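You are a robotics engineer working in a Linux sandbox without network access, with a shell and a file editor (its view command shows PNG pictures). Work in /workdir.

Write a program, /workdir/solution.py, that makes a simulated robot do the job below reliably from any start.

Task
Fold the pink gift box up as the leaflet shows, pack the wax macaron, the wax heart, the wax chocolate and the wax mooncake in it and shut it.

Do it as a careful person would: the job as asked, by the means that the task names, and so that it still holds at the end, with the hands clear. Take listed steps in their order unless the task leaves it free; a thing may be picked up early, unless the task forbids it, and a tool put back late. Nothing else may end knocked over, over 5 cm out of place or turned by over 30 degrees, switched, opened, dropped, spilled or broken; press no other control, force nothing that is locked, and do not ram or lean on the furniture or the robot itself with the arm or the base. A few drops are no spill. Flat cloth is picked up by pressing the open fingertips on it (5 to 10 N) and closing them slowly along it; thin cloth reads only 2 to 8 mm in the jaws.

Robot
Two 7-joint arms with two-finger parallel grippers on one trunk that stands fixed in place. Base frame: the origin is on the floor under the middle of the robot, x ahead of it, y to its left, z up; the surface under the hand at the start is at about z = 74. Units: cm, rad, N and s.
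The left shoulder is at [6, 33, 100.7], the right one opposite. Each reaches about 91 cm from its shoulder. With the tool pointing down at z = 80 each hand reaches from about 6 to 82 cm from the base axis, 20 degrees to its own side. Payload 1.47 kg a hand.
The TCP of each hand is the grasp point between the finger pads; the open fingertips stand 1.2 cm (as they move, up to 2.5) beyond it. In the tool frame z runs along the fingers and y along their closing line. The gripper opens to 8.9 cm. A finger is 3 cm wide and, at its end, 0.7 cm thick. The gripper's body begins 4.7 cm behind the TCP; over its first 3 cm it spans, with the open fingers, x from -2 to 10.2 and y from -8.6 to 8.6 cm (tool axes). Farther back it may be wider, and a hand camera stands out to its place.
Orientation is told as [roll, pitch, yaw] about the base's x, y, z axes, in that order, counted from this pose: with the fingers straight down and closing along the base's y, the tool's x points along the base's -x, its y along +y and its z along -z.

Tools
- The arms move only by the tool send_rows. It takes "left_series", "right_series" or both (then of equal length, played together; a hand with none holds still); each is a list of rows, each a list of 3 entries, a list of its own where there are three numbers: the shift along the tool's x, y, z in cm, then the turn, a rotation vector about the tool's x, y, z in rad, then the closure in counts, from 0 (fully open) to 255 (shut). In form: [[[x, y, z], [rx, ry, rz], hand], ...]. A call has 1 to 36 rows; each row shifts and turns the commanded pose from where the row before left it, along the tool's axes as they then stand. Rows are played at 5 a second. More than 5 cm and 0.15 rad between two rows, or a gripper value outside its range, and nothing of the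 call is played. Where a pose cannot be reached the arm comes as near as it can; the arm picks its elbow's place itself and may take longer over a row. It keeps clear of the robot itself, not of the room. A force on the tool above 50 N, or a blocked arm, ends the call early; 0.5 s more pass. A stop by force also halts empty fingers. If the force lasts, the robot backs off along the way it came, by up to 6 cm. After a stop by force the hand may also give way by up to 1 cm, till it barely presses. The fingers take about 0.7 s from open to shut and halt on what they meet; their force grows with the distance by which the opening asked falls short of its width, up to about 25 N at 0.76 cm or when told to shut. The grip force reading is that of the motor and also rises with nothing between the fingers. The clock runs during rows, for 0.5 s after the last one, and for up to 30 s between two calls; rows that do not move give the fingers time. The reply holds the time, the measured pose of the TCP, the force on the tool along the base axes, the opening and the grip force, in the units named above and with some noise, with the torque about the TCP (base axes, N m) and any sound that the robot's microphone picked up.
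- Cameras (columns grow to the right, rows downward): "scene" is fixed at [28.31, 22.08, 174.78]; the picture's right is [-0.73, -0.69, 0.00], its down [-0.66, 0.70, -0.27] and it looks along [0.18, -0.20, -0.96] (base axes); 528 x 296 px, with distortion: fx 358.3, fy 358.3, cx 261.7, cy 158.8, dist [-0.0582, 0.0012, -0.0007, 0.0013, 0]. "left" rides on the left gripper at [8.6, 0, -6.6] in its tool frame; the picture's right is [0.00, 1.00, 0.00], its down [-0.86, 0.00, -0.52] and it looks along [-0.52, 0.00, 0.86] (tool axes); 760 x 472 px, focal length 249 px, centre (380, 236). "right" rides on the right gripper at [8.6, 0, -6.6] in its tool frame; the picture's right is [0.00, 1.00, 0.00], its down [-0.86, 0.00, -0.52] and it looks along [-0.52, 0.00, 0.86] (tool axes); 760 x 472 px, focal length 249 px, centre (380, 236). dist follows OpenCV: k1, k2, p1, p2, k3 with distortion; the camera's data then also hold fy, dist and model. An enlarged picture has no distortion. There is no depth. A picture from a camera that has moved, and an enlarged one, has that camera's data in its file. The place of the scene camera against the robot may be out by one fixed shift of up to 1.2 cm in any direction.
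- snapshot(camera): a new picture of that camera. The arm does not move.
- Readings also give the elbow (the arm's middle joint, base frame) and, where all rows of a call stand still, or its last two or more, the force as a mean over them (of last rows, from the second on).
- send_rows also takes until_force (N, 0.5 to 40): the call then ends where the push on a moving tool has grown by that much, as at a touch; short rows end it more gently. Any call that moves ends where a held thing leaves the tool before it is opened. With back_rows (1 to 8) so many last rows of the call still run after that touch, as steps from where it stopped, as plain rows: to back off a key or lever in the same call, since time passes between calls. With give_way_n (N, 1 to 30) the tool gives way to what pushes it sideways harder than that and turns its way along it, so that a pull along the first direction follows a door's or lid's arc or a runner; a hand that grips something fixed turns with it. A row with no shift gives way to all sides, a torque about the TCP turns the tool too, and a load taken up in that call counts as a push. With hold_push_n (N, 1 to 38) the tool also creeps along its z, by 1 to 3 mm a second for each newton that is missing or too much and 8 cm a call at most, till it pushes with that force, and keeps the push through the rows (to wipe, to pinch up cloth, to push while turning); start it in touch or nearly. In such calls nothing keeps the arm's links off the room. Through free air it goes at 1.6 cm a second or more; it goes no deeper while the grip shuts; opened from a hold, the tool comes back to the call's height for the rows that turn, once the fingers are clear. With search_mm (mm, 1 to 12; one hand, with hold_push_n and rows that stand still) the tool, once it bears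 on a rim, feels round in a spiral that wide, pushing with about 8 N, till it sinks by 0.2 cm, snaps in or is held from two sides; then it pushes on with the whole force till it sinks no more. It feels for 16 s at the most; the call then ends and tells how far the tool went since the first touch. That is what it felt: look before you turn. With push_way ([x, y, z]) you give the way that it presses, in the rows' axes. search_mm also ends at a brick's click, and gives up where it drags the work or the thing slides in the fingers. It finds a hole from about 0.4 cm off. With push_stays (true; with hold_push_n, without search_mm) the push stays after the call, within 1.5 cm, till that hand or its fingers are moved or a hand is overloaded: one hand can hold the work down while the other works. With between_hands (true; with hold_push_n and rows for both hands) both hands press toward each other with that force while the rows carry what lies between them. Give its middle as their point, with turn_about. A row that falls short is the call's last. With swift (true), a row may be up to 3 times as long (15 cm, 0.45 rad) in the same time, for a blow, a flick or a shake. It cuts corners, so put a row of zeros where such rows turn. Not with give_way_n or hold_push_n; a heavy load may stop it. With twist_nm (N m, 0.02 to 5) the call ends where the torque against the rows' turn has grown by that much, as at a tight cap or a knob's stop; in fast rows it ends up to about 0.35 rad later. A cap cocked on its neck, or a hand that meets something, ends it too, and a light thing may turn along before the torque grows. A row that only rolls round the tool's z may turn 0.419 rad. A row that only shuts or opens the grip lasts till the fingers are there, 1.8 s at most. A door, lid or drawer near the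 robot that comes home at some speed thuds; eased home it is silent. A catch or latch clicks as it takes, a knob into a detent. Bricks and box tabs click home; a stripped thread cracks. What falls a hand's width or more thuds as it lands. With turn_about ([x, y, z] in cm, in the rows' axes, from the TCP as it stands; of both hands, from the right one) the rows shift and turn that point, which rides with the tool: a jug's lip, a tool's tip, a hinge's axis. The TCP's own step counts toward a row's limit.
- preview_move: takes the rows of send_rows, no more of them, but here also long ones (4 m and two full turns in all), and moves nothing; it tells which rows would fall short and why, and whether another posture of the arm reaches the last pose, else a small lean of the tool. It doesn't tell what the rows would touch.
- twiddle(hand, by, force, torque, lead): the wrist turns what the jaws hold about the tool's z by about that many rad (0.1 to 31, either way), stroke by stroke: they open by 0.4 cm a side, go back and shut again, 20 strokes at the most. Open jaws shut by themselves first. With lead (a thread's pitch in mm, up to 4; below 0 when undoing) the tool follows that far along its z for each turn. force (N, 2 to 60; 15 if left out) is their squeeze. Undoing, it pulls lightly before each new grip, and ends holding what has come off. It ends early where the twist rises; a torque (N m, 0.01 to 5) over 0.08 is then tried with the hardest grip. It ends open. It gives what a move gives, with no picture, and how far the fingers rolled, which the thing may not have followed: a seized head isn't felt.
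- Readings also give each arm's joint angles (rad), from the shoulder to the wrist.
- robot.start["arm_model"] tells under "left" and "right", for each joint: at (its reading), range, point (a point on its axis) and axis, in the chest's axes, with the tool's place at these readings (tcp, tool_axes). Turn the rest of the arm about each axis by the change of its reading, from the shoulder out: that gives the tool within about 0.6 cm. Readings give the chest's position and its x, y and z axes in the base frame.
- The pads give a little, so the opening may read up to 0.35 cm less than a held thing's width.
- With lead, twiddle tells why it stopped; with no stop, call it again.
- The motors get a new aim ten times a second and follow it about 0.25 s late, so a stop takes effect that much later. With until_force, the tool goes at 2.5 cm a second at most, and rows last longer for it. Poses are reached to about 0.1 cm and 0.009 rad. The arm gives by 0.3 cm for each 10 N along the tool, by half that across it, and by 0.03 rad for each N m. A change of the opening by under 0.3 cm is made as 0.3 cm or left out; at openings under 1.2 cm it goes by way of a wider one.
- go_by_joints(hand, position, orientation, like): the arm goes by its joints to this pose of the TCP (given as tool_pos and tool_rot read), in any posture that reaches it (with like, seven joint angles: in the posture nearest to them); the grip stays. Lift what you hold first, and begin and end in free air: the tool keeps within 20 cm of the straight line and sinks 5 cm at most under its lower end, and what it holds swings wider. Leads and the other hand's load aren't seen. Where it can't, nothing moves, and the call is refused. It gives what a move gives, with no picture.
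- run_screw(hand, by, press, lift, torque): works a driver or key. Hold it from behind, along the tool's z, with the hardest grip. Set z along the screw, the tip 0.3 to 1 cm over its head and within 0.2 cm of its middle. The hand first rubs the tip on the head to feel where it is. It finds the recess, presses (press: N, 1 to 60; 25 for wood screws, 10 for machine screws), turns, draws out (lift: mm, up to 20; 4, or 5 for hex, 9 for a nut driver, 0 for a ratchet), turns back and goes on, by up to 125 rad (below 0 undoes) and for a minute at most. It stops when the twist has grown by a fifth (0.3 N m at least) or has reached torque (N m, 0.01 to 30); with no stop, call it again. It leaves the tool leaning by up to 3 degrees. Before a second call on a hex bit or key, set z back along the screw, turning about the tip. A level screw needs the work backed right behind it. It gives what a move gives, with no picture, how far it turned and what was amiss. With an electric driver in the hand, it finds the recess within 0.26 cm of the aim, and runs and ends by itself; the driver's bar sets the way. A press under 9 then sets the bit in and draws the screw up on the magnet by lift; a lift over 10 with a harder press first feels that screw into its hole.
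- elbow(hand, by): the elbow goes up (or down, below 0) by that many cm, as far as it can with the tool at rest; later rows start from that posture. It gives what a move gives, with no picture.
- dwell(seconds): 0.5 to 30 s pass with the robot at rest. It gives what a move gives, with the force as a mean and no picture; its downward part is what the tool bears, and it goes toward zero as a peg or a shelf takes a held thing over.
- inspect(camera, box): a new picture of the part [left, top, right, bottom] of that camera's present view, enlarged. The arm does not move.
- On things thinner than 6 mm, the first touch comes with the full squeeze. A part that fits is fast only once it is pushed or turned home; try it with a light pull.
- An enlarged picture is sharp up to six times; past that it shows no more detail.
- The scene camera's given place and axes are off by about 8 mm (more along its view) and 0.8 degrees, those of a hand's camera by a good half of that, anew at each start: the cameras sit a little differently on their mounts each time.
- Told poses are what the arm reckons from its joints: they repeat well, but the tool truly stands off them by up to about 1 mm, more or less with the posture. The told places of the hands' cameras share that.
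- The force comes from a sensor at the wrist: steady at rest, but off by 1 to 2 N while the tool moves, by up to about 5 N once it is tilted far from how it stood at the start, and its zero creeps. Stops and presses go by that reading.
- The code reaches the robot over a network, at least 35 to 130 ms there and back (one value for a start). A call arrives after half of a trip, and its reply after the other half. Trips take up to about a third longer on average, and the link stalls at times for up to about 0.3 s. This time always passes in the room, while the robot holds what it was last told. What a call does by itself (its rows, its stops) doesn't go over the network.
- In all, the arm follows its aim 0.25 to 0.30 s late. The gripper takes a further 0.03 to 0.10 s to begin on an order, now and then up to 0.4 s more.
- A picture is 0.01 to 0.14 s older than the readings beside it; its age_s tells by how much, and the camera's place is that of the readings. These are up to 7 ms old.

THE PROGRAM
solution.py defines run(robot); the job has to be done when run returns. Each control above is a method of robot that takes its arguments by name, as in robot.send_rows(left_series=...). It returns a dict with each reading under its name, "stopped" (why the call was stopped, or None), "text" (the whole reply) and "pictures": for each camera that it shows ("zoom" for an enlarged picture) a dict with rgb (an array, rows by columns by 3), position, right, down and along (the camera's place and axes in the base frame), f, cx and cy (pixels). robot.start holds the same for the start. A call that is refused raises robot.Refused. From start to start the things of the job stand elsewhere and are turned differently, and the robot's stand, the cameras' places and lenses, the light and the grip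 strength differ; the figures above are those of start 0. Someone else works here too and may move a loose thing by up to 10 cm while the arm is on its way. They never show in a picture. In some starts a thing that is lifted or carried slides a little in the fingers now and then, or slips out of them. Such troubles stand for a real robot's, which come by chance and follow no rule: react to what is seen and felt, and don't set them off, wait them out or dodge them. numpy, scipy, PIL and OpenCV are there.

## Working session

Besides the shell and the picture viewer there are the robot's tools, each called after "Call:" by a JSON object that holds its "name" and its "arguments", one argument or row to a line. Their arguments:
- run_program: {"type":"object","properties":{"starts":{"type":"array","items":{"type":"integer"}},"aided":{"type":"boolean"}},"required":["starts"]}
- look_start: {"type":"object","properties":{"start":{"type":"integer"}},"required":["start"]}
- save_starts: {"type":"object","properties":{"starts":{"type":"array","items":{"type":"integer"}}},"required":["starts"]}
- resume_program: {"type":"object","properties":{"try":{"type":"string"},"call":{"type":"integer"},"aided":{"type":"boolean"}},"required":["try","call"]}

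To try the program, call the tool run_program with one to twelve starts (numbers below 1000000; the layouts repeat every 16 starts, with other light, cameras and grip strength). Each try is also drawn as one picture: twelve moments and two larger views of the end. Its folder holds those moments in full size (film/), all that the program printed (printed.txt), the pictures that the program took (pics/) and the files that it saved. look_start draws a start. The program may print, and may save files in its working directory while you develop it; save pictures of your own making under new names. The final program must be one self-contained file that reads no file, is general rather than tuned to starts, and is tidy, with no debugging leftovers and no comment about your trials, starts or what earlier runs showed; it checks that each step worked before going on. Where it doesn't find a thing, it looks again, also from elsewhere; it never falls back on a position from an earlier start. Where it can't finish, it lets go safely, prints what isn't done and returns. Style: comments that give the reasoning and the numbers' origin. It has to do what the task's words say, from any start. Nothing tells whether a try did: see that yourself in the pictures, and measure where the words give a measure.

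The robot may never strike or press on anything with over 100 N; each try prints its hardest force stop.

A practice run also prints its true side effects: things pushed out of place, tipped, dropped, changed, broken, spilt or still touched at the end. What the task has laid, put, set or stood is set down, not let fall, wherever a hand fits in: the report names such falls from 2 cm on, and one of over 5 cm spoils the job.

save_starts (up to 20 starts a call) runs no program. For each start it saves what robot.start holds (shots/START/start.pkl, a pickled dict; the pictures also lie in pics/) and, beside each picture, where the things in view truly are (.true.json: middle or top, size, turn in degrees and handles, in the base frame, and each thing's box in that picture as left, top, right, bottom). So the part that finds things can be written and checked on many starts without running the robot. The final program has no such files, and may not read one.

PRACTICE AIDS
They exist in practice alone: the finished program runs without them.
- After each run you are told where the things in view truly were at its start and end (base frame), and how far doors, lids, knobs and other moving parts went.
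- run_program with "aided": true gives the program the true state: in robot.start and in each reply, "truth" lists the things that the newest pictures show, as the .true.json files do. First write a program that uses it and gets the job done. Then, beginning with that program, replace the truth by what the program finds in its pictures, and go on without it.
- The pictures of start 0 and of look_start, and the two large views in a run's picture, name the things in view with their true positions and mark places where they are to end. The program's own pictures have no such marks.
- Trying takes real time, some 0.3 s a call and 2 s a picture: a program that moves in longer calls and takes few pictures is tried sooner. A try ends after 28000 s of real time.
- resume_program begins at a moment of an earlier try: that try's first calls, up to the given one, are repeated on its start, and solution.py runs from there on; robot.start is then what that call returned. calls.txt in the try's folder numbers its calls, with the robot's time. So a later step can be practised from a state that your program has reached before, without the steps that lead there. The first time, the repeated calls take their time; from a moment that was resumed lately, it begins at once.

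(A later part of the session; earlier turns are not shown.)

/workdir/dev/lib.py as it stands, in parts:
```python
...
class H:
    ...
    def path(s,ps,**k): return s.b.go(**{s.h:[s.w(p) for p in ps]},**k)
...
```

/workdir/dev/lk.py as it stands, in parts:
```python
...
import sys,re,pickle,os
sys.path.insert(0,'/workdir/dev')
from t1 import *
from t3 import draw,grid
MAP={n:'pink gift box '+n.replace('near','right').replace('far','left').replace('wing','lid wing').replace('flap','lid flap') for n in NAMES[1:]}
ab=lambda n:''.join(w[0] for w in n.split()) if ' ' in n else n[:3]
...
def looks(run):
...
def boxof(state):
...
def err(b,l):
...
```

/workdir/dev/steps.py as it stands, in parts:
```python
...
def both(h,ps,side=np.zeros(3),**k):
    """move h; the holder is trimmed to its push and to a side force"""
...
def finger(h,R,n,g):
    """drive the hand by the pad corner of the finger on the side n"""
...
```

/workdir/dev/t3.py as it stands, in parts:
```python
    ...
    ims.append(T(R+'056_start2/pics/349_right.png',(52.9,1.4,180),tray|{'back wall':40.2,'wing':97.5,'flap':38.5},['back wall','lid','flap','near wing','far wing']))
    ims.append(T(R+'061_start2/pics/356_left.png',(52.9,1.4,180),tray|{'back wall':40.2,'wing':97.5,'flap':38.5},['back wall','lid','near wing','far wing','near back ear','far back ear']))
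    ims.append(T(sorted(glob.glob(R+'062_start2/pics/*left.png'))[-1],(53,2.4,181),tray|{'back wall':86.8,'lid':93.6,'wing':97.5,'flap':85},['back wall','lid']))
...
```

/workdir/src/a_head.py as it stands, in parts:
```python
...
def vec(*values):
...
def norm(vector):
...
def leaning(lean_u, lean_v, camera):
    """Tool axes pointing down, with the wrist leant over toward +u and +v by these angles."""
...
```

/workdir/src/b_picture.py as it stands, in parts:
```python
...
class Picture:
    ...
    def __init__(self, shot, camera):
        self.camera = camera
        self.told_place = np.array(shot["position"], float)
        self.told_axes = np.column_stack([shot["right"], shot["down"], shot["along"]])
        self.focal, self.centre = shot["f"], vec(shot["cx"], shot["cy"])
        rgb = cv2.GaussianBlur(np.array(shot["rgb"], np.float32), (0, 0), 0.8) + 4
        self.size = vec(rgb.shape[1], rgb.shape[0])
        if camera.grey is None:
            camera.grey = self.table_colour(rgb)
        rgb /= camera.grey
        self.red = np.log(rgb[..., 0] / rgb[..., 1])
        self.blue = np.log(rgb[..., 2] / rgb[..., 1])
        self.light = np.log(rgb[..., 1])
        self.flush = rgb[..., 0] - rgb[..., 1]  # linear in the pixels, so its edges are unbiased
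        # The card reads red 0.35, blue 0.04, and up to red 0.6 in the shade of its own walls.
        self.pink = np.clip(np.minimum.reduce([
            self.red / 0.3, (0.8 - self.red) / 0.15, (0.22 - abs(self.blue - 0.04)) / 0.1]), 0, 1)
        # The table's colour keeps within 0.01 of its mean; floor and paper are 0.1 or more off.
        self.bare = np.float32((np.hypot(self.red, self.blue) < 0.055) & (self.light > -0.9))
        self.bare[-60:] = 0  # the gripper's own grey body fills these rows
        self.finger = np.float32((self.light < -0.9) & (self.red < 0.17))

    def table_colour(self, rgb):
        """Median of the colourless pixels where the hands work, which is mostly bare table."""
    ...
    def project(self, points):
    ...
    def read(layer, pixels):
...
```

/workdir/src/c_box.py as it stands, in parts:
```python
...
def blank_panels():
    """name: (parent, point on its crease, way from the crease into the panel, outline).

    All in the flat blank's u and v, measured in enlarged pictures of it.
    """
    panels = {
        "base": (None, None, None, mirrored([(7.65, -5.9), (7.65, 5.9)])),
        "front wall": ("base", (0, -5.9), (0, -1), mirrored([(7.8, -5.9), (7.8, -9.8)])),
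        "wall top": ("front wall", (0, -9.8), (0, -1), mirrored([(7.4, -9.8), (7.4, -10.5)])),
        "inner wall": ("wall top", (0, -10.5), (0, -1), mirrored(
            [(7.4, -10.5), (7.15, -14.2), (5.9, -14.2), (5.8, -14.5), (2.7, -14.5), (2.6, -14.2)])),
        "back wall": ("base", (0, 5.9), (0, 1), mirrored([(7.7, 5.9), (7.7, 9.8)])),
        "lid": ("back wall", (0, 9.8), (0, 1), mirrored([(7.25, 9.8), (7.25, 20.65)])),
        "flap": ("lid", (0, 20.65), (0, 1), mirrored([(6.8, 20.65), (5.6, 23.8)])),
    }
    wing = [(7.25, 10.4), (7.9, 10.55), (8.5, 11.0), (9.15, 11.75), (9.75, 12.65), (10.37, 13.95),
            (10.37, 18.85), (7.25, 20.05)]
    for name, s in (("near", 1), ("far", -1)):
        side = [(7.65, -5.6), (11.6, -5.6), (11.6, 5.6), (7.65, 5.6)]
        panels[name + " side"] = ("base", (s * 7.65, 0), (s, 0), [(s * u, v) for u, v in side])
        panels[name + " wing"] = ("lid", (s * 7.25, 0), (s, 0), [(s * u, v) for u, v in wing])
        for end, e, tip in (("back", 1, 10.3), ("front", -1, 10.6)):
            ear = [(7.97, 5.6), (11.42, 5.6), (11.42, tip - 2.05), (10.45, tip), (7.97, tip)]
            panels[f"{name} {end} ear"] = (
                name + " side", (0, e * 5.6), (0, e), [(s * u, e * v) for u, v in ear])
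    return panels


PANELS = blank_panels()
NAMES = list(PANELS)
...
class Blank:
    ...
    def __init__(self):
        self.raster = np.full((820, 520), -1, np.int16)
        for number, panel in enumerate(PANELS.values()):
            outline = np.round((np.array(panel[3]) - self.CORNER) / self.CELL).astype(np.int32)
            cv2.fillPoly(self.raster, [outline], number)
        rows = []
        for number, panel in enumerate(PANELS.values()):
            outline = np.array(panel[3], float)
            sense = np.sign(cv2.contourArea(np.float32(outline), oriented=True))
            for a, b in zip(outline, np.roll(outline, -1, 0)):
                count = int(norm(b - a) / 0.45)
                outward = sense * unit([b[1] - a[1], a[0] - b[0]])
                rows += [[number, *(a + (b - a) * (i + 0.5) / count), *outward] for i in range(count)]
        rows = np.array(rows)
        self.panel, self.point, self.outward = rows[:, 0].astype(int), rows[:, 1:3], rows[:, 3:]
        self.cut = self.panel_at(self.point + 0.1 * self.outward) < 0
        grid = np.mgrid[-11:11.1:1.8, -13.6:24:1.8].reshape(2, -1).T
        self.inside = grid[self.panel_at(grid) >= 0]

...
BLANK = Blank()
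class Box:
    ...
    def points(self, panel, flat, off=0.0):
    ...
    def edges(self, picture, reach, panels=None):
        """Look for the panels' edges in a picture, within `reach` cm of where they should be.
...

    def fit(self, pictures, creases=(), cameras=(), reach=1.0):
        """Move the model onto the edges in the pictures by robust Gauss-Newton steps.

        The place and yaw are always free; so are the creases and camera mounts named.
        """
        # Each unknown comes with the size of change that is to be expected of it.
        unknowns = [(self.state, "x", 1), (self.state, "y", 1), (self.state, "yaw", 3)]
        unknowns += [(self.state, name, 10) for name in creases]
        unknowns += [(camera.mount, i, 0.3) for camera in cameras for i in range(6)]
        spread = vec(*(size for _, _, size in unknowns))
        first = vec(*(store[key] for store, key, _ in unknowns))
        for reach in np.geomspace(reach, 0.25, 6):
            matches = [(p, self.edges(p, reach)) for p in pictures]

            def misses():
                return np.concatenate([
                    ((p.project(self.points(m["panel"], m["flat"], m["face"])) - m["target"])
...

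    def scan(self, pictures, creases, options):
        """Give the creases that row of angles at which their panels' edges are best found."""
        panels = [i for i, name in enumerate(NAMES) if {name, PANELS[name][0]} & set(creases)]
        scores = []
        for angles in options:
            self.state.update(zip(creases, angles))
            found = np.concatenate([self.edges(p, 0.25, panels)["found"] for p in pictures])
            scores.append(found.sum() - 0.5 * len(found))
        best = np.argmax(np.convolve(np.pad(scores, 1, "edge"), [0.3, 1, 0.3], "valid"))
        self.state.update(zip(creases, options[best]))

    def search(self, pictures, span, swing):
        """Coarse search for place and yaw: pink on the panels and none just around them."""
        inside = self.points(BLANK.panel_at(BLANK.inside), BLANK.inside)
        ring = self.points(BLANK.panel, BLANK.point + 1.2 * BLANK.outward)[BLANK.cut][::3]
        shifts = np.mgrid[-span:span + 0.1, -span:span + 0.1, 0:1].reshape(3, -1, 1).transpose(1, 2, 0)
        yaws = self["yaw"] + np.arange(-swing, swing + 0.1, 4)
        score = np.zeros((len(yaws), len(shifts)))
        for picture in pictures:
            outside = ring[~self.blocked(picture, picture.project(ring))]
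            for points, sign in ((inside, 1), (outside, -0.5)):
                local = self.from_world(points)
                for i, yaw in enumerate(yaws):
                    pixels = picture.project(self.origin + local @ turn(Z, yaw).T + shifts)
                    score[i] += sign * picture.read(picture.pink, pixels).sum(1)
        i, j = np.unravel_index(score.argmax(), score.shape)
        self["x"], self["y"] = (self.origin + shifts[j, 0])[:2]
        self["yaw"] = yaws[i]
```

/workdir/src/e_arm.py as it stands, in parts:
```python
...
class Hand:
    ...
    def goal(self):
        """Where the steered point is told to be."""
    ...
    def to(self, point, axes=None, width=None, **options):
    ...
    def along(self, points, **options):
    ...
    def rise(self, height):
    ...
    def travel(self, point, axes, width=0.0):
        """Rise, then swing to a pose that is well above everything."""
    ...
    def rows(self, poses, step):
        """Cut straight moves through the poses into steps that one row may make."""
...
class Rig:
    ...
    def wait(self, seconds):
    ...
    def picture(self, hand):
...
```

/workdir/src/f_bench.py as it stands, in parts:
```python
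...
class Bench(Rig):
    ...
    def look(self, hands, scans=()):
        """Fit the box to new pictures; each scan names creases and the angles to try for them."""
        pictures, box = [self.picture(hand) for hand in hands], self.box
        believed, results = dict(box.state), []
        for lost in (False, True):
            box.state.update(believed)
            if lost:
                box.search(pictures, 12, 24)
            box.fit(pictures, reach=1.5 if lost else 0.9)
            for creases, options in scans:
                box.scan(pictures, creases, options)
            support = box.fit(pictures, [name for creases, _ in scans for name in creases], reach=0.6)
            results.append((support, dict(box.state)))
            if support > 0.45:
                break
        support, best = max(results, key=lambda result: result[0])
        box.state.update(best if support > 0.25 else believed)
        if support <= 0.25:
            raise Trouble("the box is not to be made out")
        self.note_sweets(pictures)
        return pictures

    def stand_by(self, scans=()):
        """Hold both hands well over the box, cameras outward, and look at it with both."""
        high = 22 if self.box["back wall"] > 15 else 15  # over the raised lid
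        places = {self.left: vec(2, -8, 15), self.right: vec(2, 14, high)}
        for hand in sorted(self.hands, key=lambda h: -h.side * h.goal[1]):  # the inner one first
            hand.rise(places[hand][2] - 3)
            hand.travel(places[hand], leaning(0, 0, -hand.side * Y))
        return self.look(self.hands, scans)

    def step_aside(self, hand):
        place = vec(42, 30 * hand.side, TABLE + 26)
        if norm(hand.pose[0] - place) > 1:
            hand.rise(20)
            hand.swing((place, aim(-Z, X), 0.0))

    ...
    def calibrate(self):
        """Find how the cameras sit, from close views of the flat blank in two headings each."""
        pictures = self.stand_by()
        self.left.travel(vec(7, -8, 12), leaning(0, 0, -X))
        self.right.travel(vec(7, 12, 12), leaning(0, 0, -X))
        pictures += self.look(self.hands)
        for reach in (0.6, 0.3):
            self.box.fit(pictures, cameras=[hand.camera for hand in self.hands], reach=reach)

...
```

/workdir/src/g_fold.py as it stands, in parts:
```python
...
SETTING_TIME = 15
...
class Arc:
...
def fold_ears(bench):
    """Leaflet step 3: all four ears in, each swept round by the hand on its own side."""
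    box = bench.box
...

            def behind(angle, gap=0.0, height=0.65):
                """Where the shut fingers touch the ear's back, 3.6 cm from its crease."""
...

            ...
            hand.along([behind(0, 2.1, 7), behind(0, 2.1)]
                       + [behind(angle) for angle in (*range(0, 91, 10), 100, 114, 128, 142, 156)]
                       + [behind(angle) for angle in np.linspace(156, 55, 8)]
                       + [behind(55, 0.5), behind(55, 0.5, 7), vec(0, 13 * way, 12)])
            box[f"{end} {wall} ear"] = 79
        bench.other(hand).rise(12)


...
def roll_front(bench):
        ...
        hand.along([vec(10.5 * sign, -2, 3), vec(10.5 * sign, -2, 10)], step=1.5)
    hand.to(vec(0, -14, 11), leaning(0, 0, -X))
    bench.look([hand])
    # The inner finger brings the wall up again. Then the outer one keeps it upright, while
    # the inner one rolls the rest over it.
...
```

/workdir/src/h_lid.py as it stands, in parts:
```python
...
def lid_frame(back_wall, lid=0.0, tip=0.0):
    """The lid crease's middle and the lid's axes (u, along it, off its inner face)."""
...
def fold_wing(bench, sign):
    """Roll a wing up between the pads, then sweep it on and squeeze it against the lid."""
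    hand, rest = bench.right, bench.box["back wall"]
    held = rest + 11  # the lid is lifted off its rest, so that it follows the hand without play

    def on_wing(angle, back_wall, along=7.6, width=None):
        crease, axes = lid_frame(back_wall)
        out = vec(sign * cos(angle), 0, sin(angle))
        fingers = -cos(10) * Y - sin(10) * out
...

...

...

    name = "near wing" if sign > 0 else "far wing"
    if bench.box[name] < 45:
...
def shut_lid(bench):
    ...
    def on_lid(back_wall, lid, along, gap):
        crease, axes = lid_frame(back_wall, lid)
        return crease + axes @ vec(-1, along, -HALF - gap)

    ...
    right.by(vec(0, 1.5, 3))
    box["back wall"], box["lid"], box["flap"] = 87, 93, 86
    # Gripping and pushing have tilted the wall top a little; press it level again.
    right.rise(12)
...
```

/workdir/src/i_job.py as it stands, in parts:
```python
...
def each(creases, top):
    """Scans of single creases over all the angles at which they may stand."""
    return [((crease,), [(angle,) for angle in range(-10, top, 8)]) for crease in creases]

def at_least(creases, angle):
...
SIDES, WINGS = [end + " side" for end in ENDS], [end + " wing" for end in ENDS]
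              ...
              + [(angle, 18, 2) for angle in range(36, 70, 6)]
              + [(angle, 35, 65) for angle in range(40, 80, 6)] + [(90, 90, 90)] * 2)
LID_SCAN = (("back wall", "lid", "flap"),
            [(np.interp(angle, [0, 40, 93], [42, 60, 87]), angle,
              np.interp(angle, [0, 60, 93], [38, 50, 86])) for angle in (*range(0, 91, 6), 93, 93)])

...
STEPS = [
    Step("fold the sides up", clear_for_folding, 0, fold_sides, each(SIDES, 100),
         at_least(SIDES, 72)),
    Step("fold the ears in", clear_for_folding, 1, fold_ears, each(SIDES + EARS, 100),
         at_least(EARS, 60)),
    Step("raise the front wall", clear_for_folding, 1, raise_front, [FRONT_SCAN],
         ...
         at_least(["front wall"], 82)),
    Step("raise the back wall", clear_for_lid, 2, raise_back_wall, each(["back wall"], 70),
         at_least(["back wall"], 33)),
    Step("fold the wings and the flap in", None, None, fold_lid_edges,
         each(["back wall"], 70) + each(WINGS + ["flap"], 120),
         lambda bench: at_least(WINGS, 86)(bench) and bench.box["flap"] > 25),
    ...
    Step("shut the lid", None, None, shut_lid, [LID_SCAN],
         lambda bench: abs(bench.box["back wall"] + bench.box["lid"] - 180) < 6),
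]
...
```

View /workdir/view/a.png

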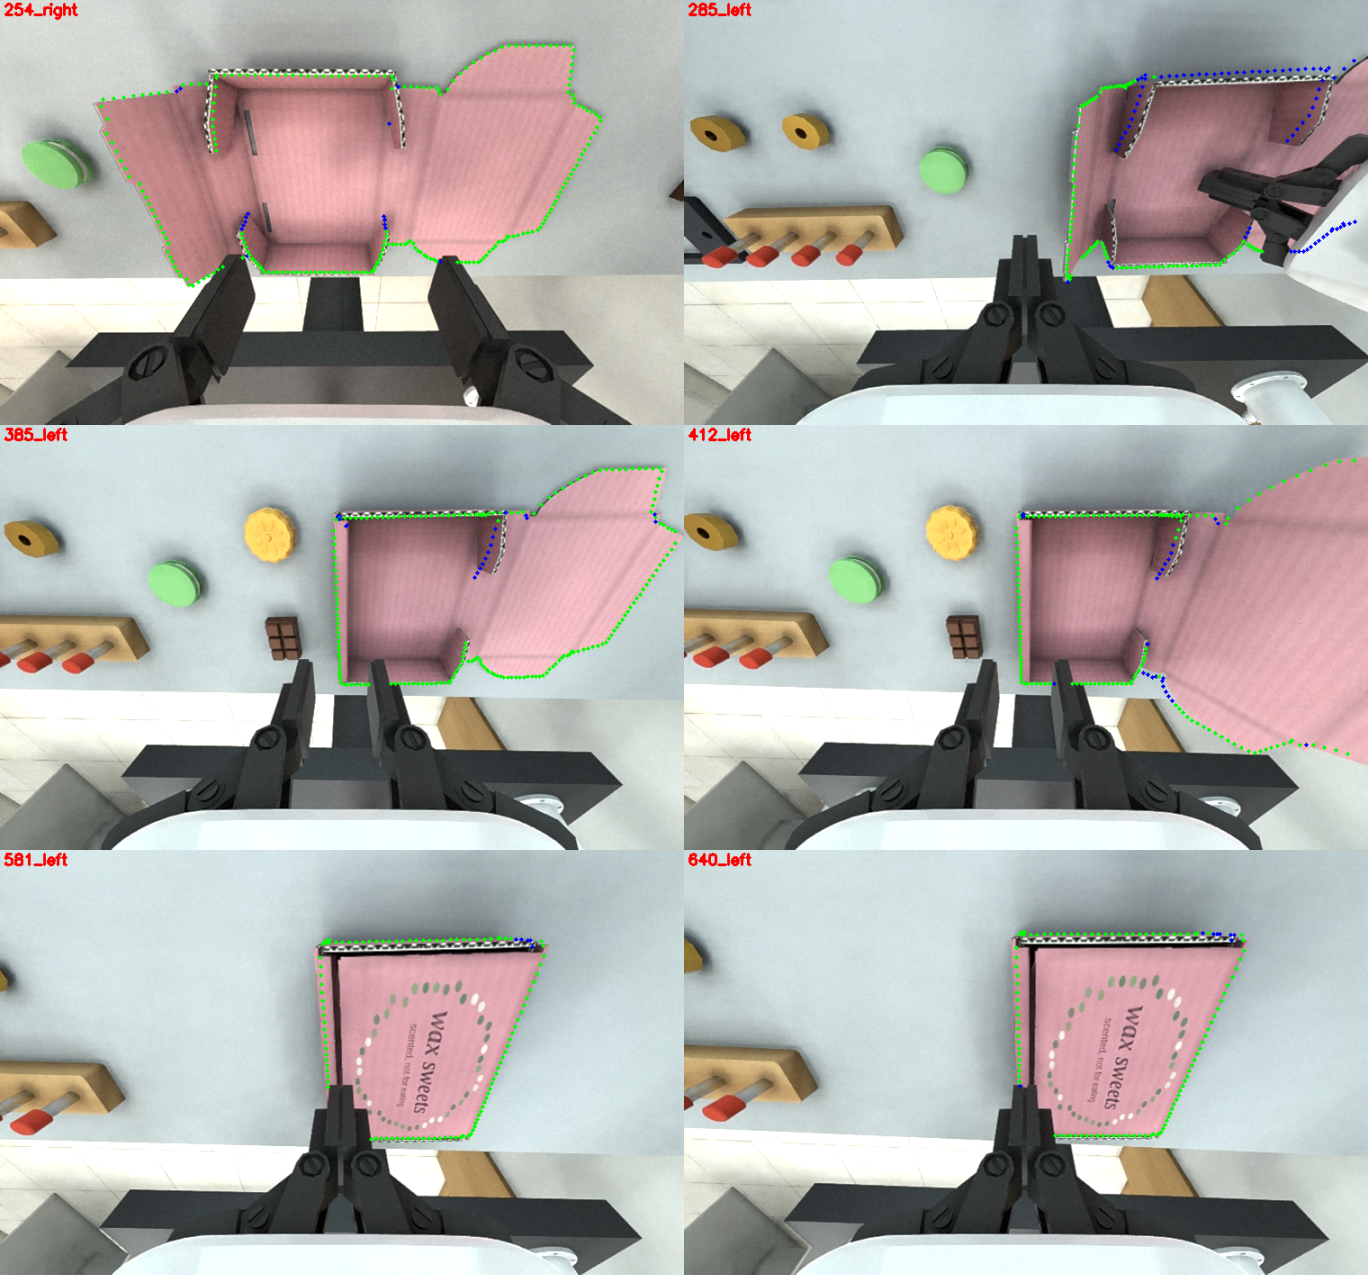

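```bash
cd /workdir && ls runs/06[4-8]*/looks.pkl; python3 - <<'E'
import re
p='src/b_picture.py'; s=open(p).read()
s=s.replace('''        self.bare[-60:] = 0  # the gripper's own grey body fills these rows
        self.finger = np.float32((self.light < -0.9) & (self.red < 0.17))
''','''        self.finger = np.float32((self.light < -0.9) & (self.red < 0.17))
        self.bare[-60:], self.finger[-50:] = 0, 1  # the gripper's own grey body fills these rows
''')
open(p,'w').write(s)
p='src/c_box.py'; s=open(p).read()
s=s.replace('''        self.cut = self.panel_at''','''        corners = [(n, *corner) for n, panel in enumerate(PANELS.values()) for corner in panel[3]]
        self.corner_panel, self.corner = np.int32(corners)[:, 0], np.array(corners)[:, 1:]
        self.cut = self.panel_at''')
s=s.replace('''    def fit(self, pictures, creases=()''','''    def overlap(self, picture):
        """By how many pixels the pink outweighs the rest within the model's silhouette."""
        pixels = picture.project(self.points(BLANK.corner_panel, BLANK.corner))
        pixels = np.int32(np.round(np.clip(pixels, -3000, 3000)))
        mask = np.zeros(picture.pink.shape, np.uint8)
        for number in range(len(NAMES)):
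            cv2.fillPoly(mask, [pixels[BLANK.corner_panel == number]], 1)
        mask = mask > 0
        return (2 * picture.pink[mask] - 1) @ (1 - picture.finger[mask])

    def fit(self, pictures, creases=()''')
open(p,'w').write(s)
E
cat > /tmp/a.py <<'E'
import sys; sys.path.insert(0,'/workdir/dev')
from lk import *
L={l['n']:l for l in looks(68)}
def curve(b,P,name,angles):
    old=b[name]; rows=[]
    fam=[i for i,n in enumerate(NAMES) if n==name or PANELS[n][0]==name]
    for a in angles:
        b[name]=a; f=np.concatenate([b.edges(p,.25,fam)['found'] for p in P]); rows.append((a,sum(b.overlap(p) for p in P)/100,f.sum(),len(f)))
    b[name]=old; r=np.array(rows); r[:,1]-=r[:,1].max()
    print(name,round(old)); 
    for i,k in enumerate(('ang','sil','fnd','vis')): print('   ',k,' '.join('%4d'%v for v in r[:,i]))
for n,true,names in ((360,{'back wall':38,'lid':18,'near back ear':83,'far back ear':83},['far back ear','near back ear','near wing','flap']),(420,{'back wall':30,'lid':18,'near wing':92,'far wing':98,'flap':36,'near back ear':83,'far back ear':83},['near wing','far wing','flap']),(539,{'back wall':87,'lid':93,'flap':85,'near wing':95,'far wing':95},['lid','flap'])):
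    l=L[n]; b=boxof(l['after']); b.state.update(true); P=l['P']()
    b.fit(P,list(true),reach=.5); print('==',n)
    for k in names: curve(b,P,k,range(-8,125,4))
    if n<500:
        t=time.time(); B=range(0,70,6); A=range(-12,50,6); S=np.zeros((len(B),len(A)))
        b['near wing']=b['far wing']=0 if n==360 else 97
        for i,x in enumerate(B):
            for j,y in enumerate(A): b['back wall'],b['lid']=x,y; S[i,j]=sum(b.overlap(p) for p in P)/100
        print(time.time()-t); print((S-S.max()).round().astype(int))
E
python3 /tmp/a.py
```

```text
runs/066_start2/looks.pkl
runs/068_start2/looks.pkl
== 360
far back ear 84
    ang   -8   -4    0    4    8   12   16   20   24   28   32   36   40   44   48   52   56   60   64   68   72   76   80   84   88   92   96  100  104  108  112  116  120  124
    sil   -2   -2   -2   -1   -1   -1    0    0    0    0    0    0    0    0    0    0    0    0    0    0    0    0    0    0    0    0    0    0    0    0    0    0    0    0
    fnd    2    0    0    1    2    4    4    4    4    3    2    3    2    2    2    2    2    9    9    9    9    9    9    9    9    9    9    9    9    9    9    9    9    9
    vis    8    6    5    5    5    5    5    5    5    4    4    3    2    2    2    2    2    9    9    9    9    9    9    9    9    9    9    9    9    9    9    9    9    9
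near back ear 83
    ang   -8   -4    0    4    8   12   16   20   24   28   32   36   40   44   48   52   56   60   64   68   72   76   80   84   88   92   96  100  104  108  112  116  120  124
    sil   -1   -1    0    0    0    0    0    0    0    0    0    0    0    0    0    0    0    0    0    0    0    0    0    0    0    0    0    0    0    0    0    0    0    0
    fnd    0    0    0    0    0    5    5    4    2    2    2    2    2    1    8    8    8    8    8    8    9    9    9    9    9    9    9    9    9    9    9    9    9    9
    vis    0    2    0    0    1    5    5    5    3    2    2    2    2    1    8    8    8    8    8    8    9    9    9    9    9    9    9    9    9    9    9    9    9    9
near wing 0
    ang   -8   -4    0    4    8   12   16   20   24   28   32   36   40   44   48   52   56   60   64   68   72   76   80   84   88   92   96  100  104  108  112  116  120  124
    sil   -1    0    0    0    0   -1   -1   -2   -2   -3   -3   -3   -4   -4   -5   -5   -6   -7   -7   -8   -8   -8   -8   -9   -9   -9   -8   -8   -8   -8   -7   -7   -7   -7
    fnd   12   20   20   21   25   16   15   14   14   14   13   13   13    9    7    6    5    4    4    2    1    1    1    2    1    1    0    0    0    0    1    0    0    1
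    vis   22   22   22   22   28   29   29   29   30   32   32   32   32   31   31   31   32   31   30   27   20   19   18   15   13   11   10    8    6    4    4    8   10    4
flap 0
    ang   -8   -4    0    4    8   12   16   20   24   28   32   36   40   44   48   52   56   60   64   68   72   76   80   84   88   92   96  100  104  108  112  116  120  124
    sil   -9   -5   -1    0   -3   -9  -11  -11  -11  -11  -11  -11  -12  -12  -13  -13  -14  -14  -15  -15  -15  -16  -16  -16  -16  -16  -16  -16  -16  -16  -15  -15  -15  -14
    fnd    7   33   33    9    9    0    7    4    2    1    1    3    6    7    7    5    6    6    6    4    4    4    5    5    5    5    5    5    5    5    5    5    5    5
    vis   35   36   34   10    9    0    7   11    8   25   54   54   55   56   56   57   58   41   41   41   41   41   42   41   41   41   41   41   41   40   40   40   58   57
0.20367717742919922
[[-199 -204 -207 -207 -204 -198 -185 -169 -148 -121  -92]
 [-204 -207 -207 -204 -196 -185 -168 -145 -118  -90  -58]
 [-206 -206 -203 -195 -182 -165 -142 -115  -85  -52  -17]
 [-204 -200 -192 -179 -160 -137 -110  -80  -45  -10  -33]
 [-196 -187 -173 -155 -130 -104  -72  -37   -5  -38  -50]
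 [-181 -166 -147 -123  -96  -63  -26   -7  -45  -57  -70]
 [-159 -138 -114  -87  -53  -15  -15  -50  -64  -76  -86]
 [-128 -105  -76  -41   -3  -27  -57  -71  -82  -93 -102]
 [ -94  -64  -31    0  -40  -64  -77  -89 -100 -109 -117]
 [ -55  -21  -14  -53  -71  -84  -96 -107 -118 -127 -135]
 [ -16  -31  -64  -77  -90 -103 -115 -125 -136 -145 -148]
 [ -45  -71  -81  -95 -107 -120 -131 -143 -151 -155 -158]]
== 420
near wing 92
    ang   -8   -4    0    4    8   12   16   20   24   28   32   36   40   44   48   52   56   60   64   68   72   76   80   84   88   92   96  100  104  108  112  116  120  124
    sil   -9  -10  -10  -10  -10  -10  -10  -10  -10  -10  -10   -9   -9   -9   -8   -7   -6   -6   -5   -4   -4   -3   -2   -2   -1    0    0    0    0   -1   -1   -2   -2   -2
    fnd    0    0    0    0    0    0    0    0    0    0    0    1    1    1    1    1    1    1    2    2    2    0    0    0   11   10   10    0    0    0    0    0    0    0
    vis   31   33   33   34   35   35   35   35   34   35   34   34   34   31   31   30   28   28   27   27   26   17   15   14   13   11   10    4    0    0    0    0    0    0
far wing 99
    ang   -8   -4    0    4    8   12   16   20   24   28   32   36   40   44   48   52   56   60   64   68   72   76   80   84   88   92   96  100  104  108  112  116  120  124
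    sil  -20  -21  -22  -22  -23  -23  -24  -24  -24  -24  -23  -23  -23  -22  -21  -20  -19  -18  -16  -15  -13  -11   -9   -7   -6   -4   -1    0    0    0   -1   -2   -3   -4
    fnd    0    0    0    0    1    1    1    1    1    2    2    2    2    2    2    2    2    2    2    2    3    4    5    8   10   21   24   22   22    4    3    1    0    0
    vis   39   40   42   43   45   47   46   47   47   47   47   47   47   47   47   46   46   46   45   44   42   42   41   41   26   25   24   22   22   13   13   10    7    0
flap 35
    ang   -8   -4    0    4    8   12   16   20   24   28   32   36   40   44   48   52   56   60   64   68   72   76   80   84   88   92   96  100  104  108  112  116  120  124
    sil  -35  -30  -26  -23  -18  -14   -8   -3    0    0    0    0    0    0    0    0    0    0    0    0    0    0    0    0    0    0   -1   -1   -2   -3   -3   -3   -3   -3
    fnd    0    0    1    1    2    3    6    7    0    7    7    4   26   31   33   32   33   32   32   30   30   30   30   34   30   30   30   30   30   30   30   30   30   30
    vis   36   37   36   36   35   35   12   11    0    7   12   11   29   58   59   57   57   56   57   56   32   30   30   38   38   38   31   30   30   30   30   30   30   30
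0.21493744850158691
[[-142 -144 -145 -143 -137 -127 -112  -94  -71  -44  -23]
 [-144 -144 -142 -136 -125 -110  -91  -67  -41  -19   -4]
 [-144 -141 -134 -123 -107  -87  -63  -37  -14   -6  -18]
 [-139 -130 -120 -104  -82  -58  -31   -9   -9  -25  -49]
 [-126 -116  -98  -77  -52  -24   -3   -9  -31  -56  -64]
 [-110  -91  -70  -46  -18    0  -14  -40  -64  -70  -75]
 [ -85  -64  -38  -11   -7  -23  -49  -70  -76  -82  -86]
 [ -55  -30   -6  -14  -32  -57  -77  -83  -88  -93  -97]
 [ -23   -4  -19  -43  -68  -84  -89  -95 -100 -104 -110]
 [ -14  -28  -53  -78  -91  -97 -102 -107 -113 -119 -124]
 [ -39  -64  -87  -97 -102 -107 -113 -121 -126 -132 -140]
 [ -74  -95 -100 -106 -111 -118 -126 -132 -138 -145 -145]]
== 539
lid 94
    ang   -8   -4    0    4    8   12   16   20   24   28   32   36   40   44   48   52   56   60   64   68   72   76   80   84   88   92   96  100  104  108  112  116  120  124
    sil  -75  -80  -84  -87  -88  -90  -91  -91  -89  -87  -83  -75  -67  -55  -43  -30  -26  -23  -19  -15  -12   -8   -4   -1    0    0    0    0    0    0    0    0    0    0
    fnd   18   10   11   11   11   11    9   10   10    9    8    7    7    6    8   20   17   28   30   34   42   63   64   83   83   28   21   19   20   18   17   17   17   17
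    vis  136  140  144  146  146  138  132  135  137  132  120  114   95   95  104  110  117  159  157  158  145  152  136  118   91   28   21   19   20   18   17   17   17   17
flap 85
    ang   -8   -4    0    4    8   12   16   20   24   28   32   36   40   44   48   52   56   60   64   68   72   76   80   84   88   92   96  100  104  108  112  116  120  124
    sil   -1   -1   -1   -1   -1   -1   -1   -2   -1   -1   -1   -1    0    0    0    0    0    0    0    0    0    0    0    0    0    0    0    0    0    0    0    0    0    0
    fnd    2    2   26   27   27   26   27   29   31   29   26   26   24   24   24   24   24    0    0    0    0    0    0    0    0    0    0    0    0    0    0    0    0    0
    vis   10   10   34   34   34   34   30   31   33   30   26   26   24   24   24   24   24    0    0    0    0    0    0    0    0    0    0    0    0    0    0    0    0    0
```

```bash
cd /workdir && python3 - <<'E'
def sub(p,a,b,n=1):
    s=open(p).read(); assert s.count(a)>=1,(p,a); open(p,'w').write(s.replace(a,b) if n==0 else s.replace(a,b,n))
c='src/c_box.py'
sub(c,'''        The place and yaw are always free; so are the creases and camera mounts named.
''','''        Place and yaw are free, and so are the creases and camera mounts named. Other creases
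        may give a little, unless they are still flat.
''')
sub(c,'''        unknowns += [(self.state, name, 10) for name in creases]
''','''        unknowns += [(self.state, name, 10 if name in creases else 1.5)
                     for name in NAMES[1:] if name in creases or self[name]]
''')
s=open(c).read(); i=s.index('    def scan('); j=s.index('    def search(')
s=s[:i]+'''    def scan(self, pictures, creases, options):
        """Give the creases that row of angles which suits silhouettes and edges best.

        Where the pictures do not tell, the row nearest to the believed angles wins.
        """
        panels = [i for i, name in enumerate(NAMES) if {name, PANELS[name][0]} & set(creases)]
        believed = vec(*(self[name] for name in creases))

        def score(angles):
            self.state.update(zip(creases, angles))
            found = np.concatenate([self.edges(p, 0.3, panels)["found"] for p in pictures])
            return (found.sum() - 0.6 * len(found) + sum(map(self.overlap, pictures)) / 50
                    - 0.15 * min(norm(angles - believed), 30))

        self.state.update(zip(creases, max(options, key=score)))

'''+s[j:]
open(c,'w').write(s)
f='src/f_bench.py'
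sub(f,'''            support = box.fit(pictures, [name for creases, _ in scans for name in creases], reach=0.6)
''','''            scanned = [name for creases, _ in scans for name in creases]
            support = box.fit(pictures, scanned, reach=0.7)
''')
s=open(f).read(); i=s.index('    def stand_by('); j=s.index('    def step_aside(')
s=s[:i]+'''    def stand_by(self, scans=()):
        """Hold both hands over the box, cameras on its far side, and look at it with both."""
        views = {self.left: (vec(0, -8, 12), 0), self.right: (vec(0, 12, 12), 0)}
        if self.box["back wall"] > 15 and self.box["lid"] < 75:  # the lid stands up
            views = {self.left: (vec(0, -4, 16), -25), self.right: (vec(0, 17, 22), 0)}
        for hand in sorted(self.hands, key=lambda h: -h.side * h.goal[1]):  # the inner one first
            point, lean = views[hand]
            hand.rise(point[2] - 2)
            hand.travel(point, leaning(0, lean, -X))
        return self.look(self.hands, scans)

'''+s[j:]
open(f,'w').write(s)
sub(f,'''        self.left.travel(vec(7, -8, 12), leaning(0, 0, -X))
        self.right.travel(vec(7, 12, 12), leaning(0, 0, -X))
''','''        self.left.travel(vec(2, -8, 15), leaning(0, 0, -Y))
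        self.right.travel(vec(2, 14, 15), leaning(0, 0, Y))
''')
g='src/g_fold.py'
sub(g,'''                       + [behind(angle) for angle in (*range(0, 91, 10), 100, 114, 128, 142, 156)]
                       + [behind(angle) for angle in np.linspace(156, 55, 8)]
                       + [behind(55, 0.5), behind(55, 0.5, 7), vec(0, 13 * way, 12)])
            box[f"{end} {wall} ear"] = 79
''','''                       + [behind(angle) for angle in (*range(0, 91, 10), 100, 114, 128, 142, 156)])
            # Below 80 degrees, an ear would sit on the rising wall and block it.
            bench.wait(SETTING_TIME / 3)
            hand.along([behind(angle) for angle in np.linspace(156, 60, 8)]
                       + [behind(60, 0.5), behind(60, 0.5, 7), vec(0, 13 * way, 12)])
            box[f"{end} {wall} ear"] = 84
''')
sub(g,'''    hand.to(vec(0, -14, 11), leaning(0, 0, -X))
    bench.look([hand])
    # The inner''','''    box["far side"] = box["near side"] = 85
    hand.to(vec(0, -14, 11), leaning(0, 0, -X))
    bench.look([hand])
    # The inner''')
h='src/h_lid.py'
sub(h,'''    hand, rest = bench.right, bench.box["back wall"]
    held = rest + 11''','''    hand, rest, lid = bench.right, bench.box["back wall"], bench.box["lid"]
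    held = rest + 11''')
sub(h,'crease, axes = lid_frame(back_wall)\n','crease, axes = lid_frame(back_wall, lid)\n',0)
sub(h,'''    hand, rest = bench.right, bench.box["back wall"]
    low,''','''    hand, rest, lid = bench.right, bench.box["back wall"], bench.box["lid"]
    low,''')
sub(h,'''    box["back wall"], box["lid"], box["flap"] = 87, 93, 86
''','''    box.state.update({"back wall": 87, "lid": 93, "flap": 86, "far wing": 93, "near wing": 93})
''')
j='src/i_job.py'
sub(j,'range(-10, top, 8)','range(-8, top, 4)')
sub(j,'''LID_SCAN = (("back wall", "lid", "flap"),''','''BACK_SCAN = (("back wall", "lid"), list(product(range(0, 67, 6), range(-6, 37, 6))))
LID_SCAN = (("back wall", "lid", "flap"),''')
sub(j,'(*range(0, 91, 6), 93, 93)','range(0, 94, 3)')
sub(j,'''+ [(90, 90, 90)] * 2)''','''+ [(90, 90, 90)])''')
sub(j,'''raise_back_wall, each(["back wall"], 70),
         at_least(["back wall"], 33)),''','''raise_back_wall, [BACK_SCAN],
         at_least(["back wall"], 30)),''')
sub(j,'''each(["back wall"], 70) + each(WINGS + ["flap"], 120),''','''[BACK_SCAN] + each(WINGS + ["flap"], 120),''')
sub(j,'''abs(bench.box["back wall"] + bench.box["lid"] - 180) < 6),''','''bench.box["back wall"] + bench.box["lid"] > 172),''')
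E
cat > /tmp/a.py <<'E'
import sys; sys.path.insert(0,'/workdir/dev')
from lk import *
exec(''.join(open(f).read() for f in sorted(glob.glob('/workdir/src/[e-i]_*.py'))))
def relook(l,scans):
    b=boxof(l['before']); P=l['P'](); t=time.time()
    b.fit(P,reach=.9)
    for c,o in scans: b.scan(P,c,o)
    sc=[n for c,_ in scans for n in c]; s=b.fit(P,sc,reach=.7)
    print(l['n'],'s%.2f'%s,err(b,l),' '.join('%s%d/%d'%(ab(k),round(b[k]),round(l['truth'].get(MAP[k],{'now':-99})['now'])) for k in sc),'%.1fs'%(time.time()-t))
    return b,P
if __name__=='__main__':
  for run in (66,68):
    for l in looks(run):
        key=[n for c,_ in l['scans'] for n in c]
        scans=[s.scans for s in STEPS if s.scans and key and key[-1]==s.scans[-1][0][-1] and len(key)>=len(s.scans)-1 and (len(key)==3)==(len(s.scans[-1][0])==3)]
        if key==['back wall']: scans=[[BACK_SCAN]]
        relook(l,scans[0] if scans else ())
E
cp /tmp/a.py dev/rl.py; python3 dev/rl.py
```

```text
165 s0.80 [-0.07 -0.05 -0.  ]  0.2s
211 s0.94 [-0.13  0.05 -0.08] fw39/46 wt28/13 iw58/1 0.5s
217 s0.93 [-0.12 -0.01 -0.05]  0.2s
227 s0.96 [-0.03  0.04  0.32]  0.3s
245 s0.67 [-0.02 -0.22  0.01]  0.2s
285 s0.10 [-3.29  0.03 -0.11] fw51/50 wt32/56 iw65/36 0.5s
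291 s0.81 [-0.06 -0.12 -0.68]  0.2s
301 s0.94 [-0.04  0.06 -0.15]  0.3s
307 s0.79 [-0.03 -0.15 -0.25]  0.2s
317 s0.97 [-0.1   0.01 -0.34]  0.3s
335 s0.61 [-0.05 -0.25 -0.56]  0.2s
375 s0.08 [-3.04 -0.12  0.11] fw51/50 wt35/56 iw65/41 0.5s
381 s0.81 [ 0.   -0.14 -0.27]  0.2s
391 s0.97 [-0.12  0.03 -0.14]  0.3s
397 s0.81 [-0.04 -0.14 -0.31]  0.2s
407 s0.96 [-0.05  0.07 -0.61]  0.3s
426 s0.58 [-0.03 -0.24 -0.25]  0.2s
474 s0.12 [ -1.19  -0.37 -22.12] fw50/50 wt45/56 iw73/44 0.5s
480 s0.86 [ 0.06 -0.06 -0.57]  0.2s
490 s0.14 [  0.87   0.05 -15.27]  0.3s
496 s0.86 [ 0.02 -0.12 -0.56]  0.2s
506 s0.20 [  0.4    0.31 -10.95]  0.3s
512 s0.84 [-0.09 -0.09 -0.41]  0.2s
522 s0.28 [ 0.09  0.02 -6.49]  0.3s
528 s0.84 [ 0.03 -0.09  0.21]  0.2s
538 s0.21 [  0.27  -0.07 -10.32]  0.3s
544 s0.86 [-0.03 -0.17 -0.6 ]  0.2s
554 s0.24 [ 0.23 -0.12 -7.82]  0.3s
560 s0.83 [ 0.02 -0.02 -0.38]  0.2s
570 s0.28 [ 0.07 -0.15 -6.55]  0.3s
576 s0.84 [-0.06 -0.13 -0.3 ]  0.2s
586 s0.95 [-0.07  0.08 -0.  ]  0.3s
592 s0.86 [-0.04 -0.09  0.15]  0.2s
602 s0.94 [-0.03  0.09 -0.15]  0.3s
608 s0.85 [-0.   -0.06 -0.09]  0.2s
618 s0.95 [-0.07  0.08 -0.44]  0.3s
624 s0.83 [-0.03 -0.05 -0.5 ]  0.2s
634 s0.95 [-0.06  0.01  0.22]  0.3s
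640 s0.96 [-0.06  0.    0.32] fw47/50 wt34/56 iw68/44 0.5s
217 s0.94 [-0.14  0.03 -0.02]  0.2s
227 s0.96 [-0.04  0.    0.26]  0.3s
245 s0.65 [-0.02 -0.18 -0.73]  0.2s
291 s0.98 [-0.09  0.01 -0.55] fw89/89 wt89/89 iw90/90 0.6s
313 s0.98 [-0.1  -0.02 -0.54]  0.3s
335 s0.95 [-0.1   0.   -0.53]  0.3s
340 s0.89 [-0.39 -0.23  0.34]  0.2s
360 s0.95 [-0.03  0.03  0.23] bw40/0 lid15/18 1.5s
365 s0.79 [-0.29  0.02  0.72]  0.2s
420 s0.96 [-0.1  -0.04  0.17] bw31/38 lid17/18 fw99/98 nw93/92 fla84/36 2.5s
481 s0.86 [-0.07 -0.07  0.2 ]  0.3s
525 s0.93 [ 0.09 -0.08 -0.06]  0.2s
539 s0.97 [-0.05  0.04 -0.58] bw85/87 lid91/93 fla79/85 0.8s
583 s0.85 [ 0.04 -0.11  0.34]  0.2s
596 s0.97 [-0.1  -0.   -0.31] bw84/87 lid94/94 fla79/84 0.8s
642 s0.91 [ 0.14 -0.1  -0.1 ]  0.2s
656 s0.97 [ 0.01 -0.02 -0.82] bw84/87 lid94/93 fla79/84 0.8s
700 s0.90 [ 0.12 -0.13  0.36]  0.2s
713 s0.96 [-0.08 -0.01 -0.55] bw85/87 lid94/93 fla79/84 0.7s
```

```bash
cd /workdir && cat > /tmp/a.py <<'E'
import sys; sys.path.insert(0,'/workdir/dev')
from lk import *
L={l['n']:l for l in looks(68)}
l=L[340]; b=boxof(l['before']); P=l['P'](); t=l['truth']['pink gift box']
b['far back ear']=74; b['near back ear']=76
b['x'],b['y'],b['yaw']=t['centre'][0]-.05,t['centre'][1],t['yaw']-.4
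m=b.edges(P[0],.5)
for i,n in enumerate(NAMES):
    k=(m['panel']==i)
    if k.any(): print(n,' '.join('%.1f,%.1f:%s'%(*f,'%.2f'%(o/s) if ok else '--') for f,o,s,ok in list(zip(m['flat'][k],m['offset'][k],m['scale'][k],m['found'][k]))[::3]))
im=cv2.resize(cv2.imread(l['files'][0]),None,fx=4,fy=4,interpolation=cv2.INTER_CUBIC)
q=P[0].project(b.points(m['panel'],m['flat'],m['face']))
for x,tg,ok in zip(q,m['target'],m['found']):
    cv2.circle(im,tuple(np.round(x*4+1.5).astype(int).tolist()),3,(0,255,0) if ok else (255,0,0),-1)
    if ok: cv2.circle(im,tuple(np.round(tg*4+1.5).astype(int).tolist()),2,(0,0,255),-1)
cv2.imwrite('/workdir/view/a.png',im[300:1250,1400:2500])
E
python3 /tmp/a.py
```

```text
base -7.7,5.7:0.15 -7.7,4.3:0.15 -7.7,3.0:-0.41 -7.7,1.1:-0.41 -7.7,-0.7:-0.44 -7.7,-2.5:-0.40 -7.7,-4.8:0.14
front wall -7.8,-9.6:-0.04 -7.8,-8.1:-- -7.8,-6.6:--
wall top 7.4,-10.2:0.09 -6.2,-9.8:0.00 -4.9,-9.8:0.00 -3.5,-9.8:0.00 -2.1,-9.8:-0.00 -0.7,-9.8:0.01 0.7,-9.8:0.01 2.1,-9.8:0.00 3.5,-9.8:0.00 4.9,-9.8:-0.01 6.2,-9.8:0.00
back wall 7.7,9.1:0.08 -7.5,9.8:0.26 -7.7,8.6:-0.12 -7.7,7.1:-0.53
lid 7.2,10.0:0.13 7.0,20.6:0.20 -7.2,20.4:0.00
flap 6.7,20.9:0.13 6.2,22.2:0.11 5.7,23.6:0.12 4.4,23.8:0.18 3.0,23.8:0.21 1.6,23.8:0.21 0.2,23.8:0.22 -1.2,23.8:0.21 -2.6,23.8:0.23 -4.0,23.8:0.25 -5.9,23.1:-0.01 -6.4,21.8:-0.00
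near side 11.6,-5.4:0.01 11.6,-4.0:0.06 11.6,-2.6:-- 11.6,0.2:0.10 11.6,1.6:0.09 11.6,3.0:0.11 11.6,4.4:0.10
near wing 7.6,10.5:-0.14 9.0,11.6:-0.01 9.9,12.9:0.00 10.4,14.2:0.07 10.4,15.7:0.06 10.4,17.1:0.07 10.4,18.6:0.07 9.3,19.3:0.15 7.9,19.8:0.18
near back ear 11.4,5.9:0.06 11.4,7.5:0.10 11.1,8.9:0.00 10.5,10.1:-0.03
far side -7.9,-5.6:-- -9.4,-5.6:-- -10.9,-5.6:--
far wing -7.6,10.5:-0.21 -9.0,11.6:-0.18 -9.9,12.9:-0.17 -10.4,14.2:-0.13 -10.4,15.7:-0.13 -10.4,17.1:-0.12 -10.4,18.6:-0.10 -9.3,19.3:0.23 -7.9,19.8:0.22
far back ear -11.4,5.9:0.09 -11.4,7.5:0.09 -11.1,8.9:0.08 -10.5,10.1:0.01
```

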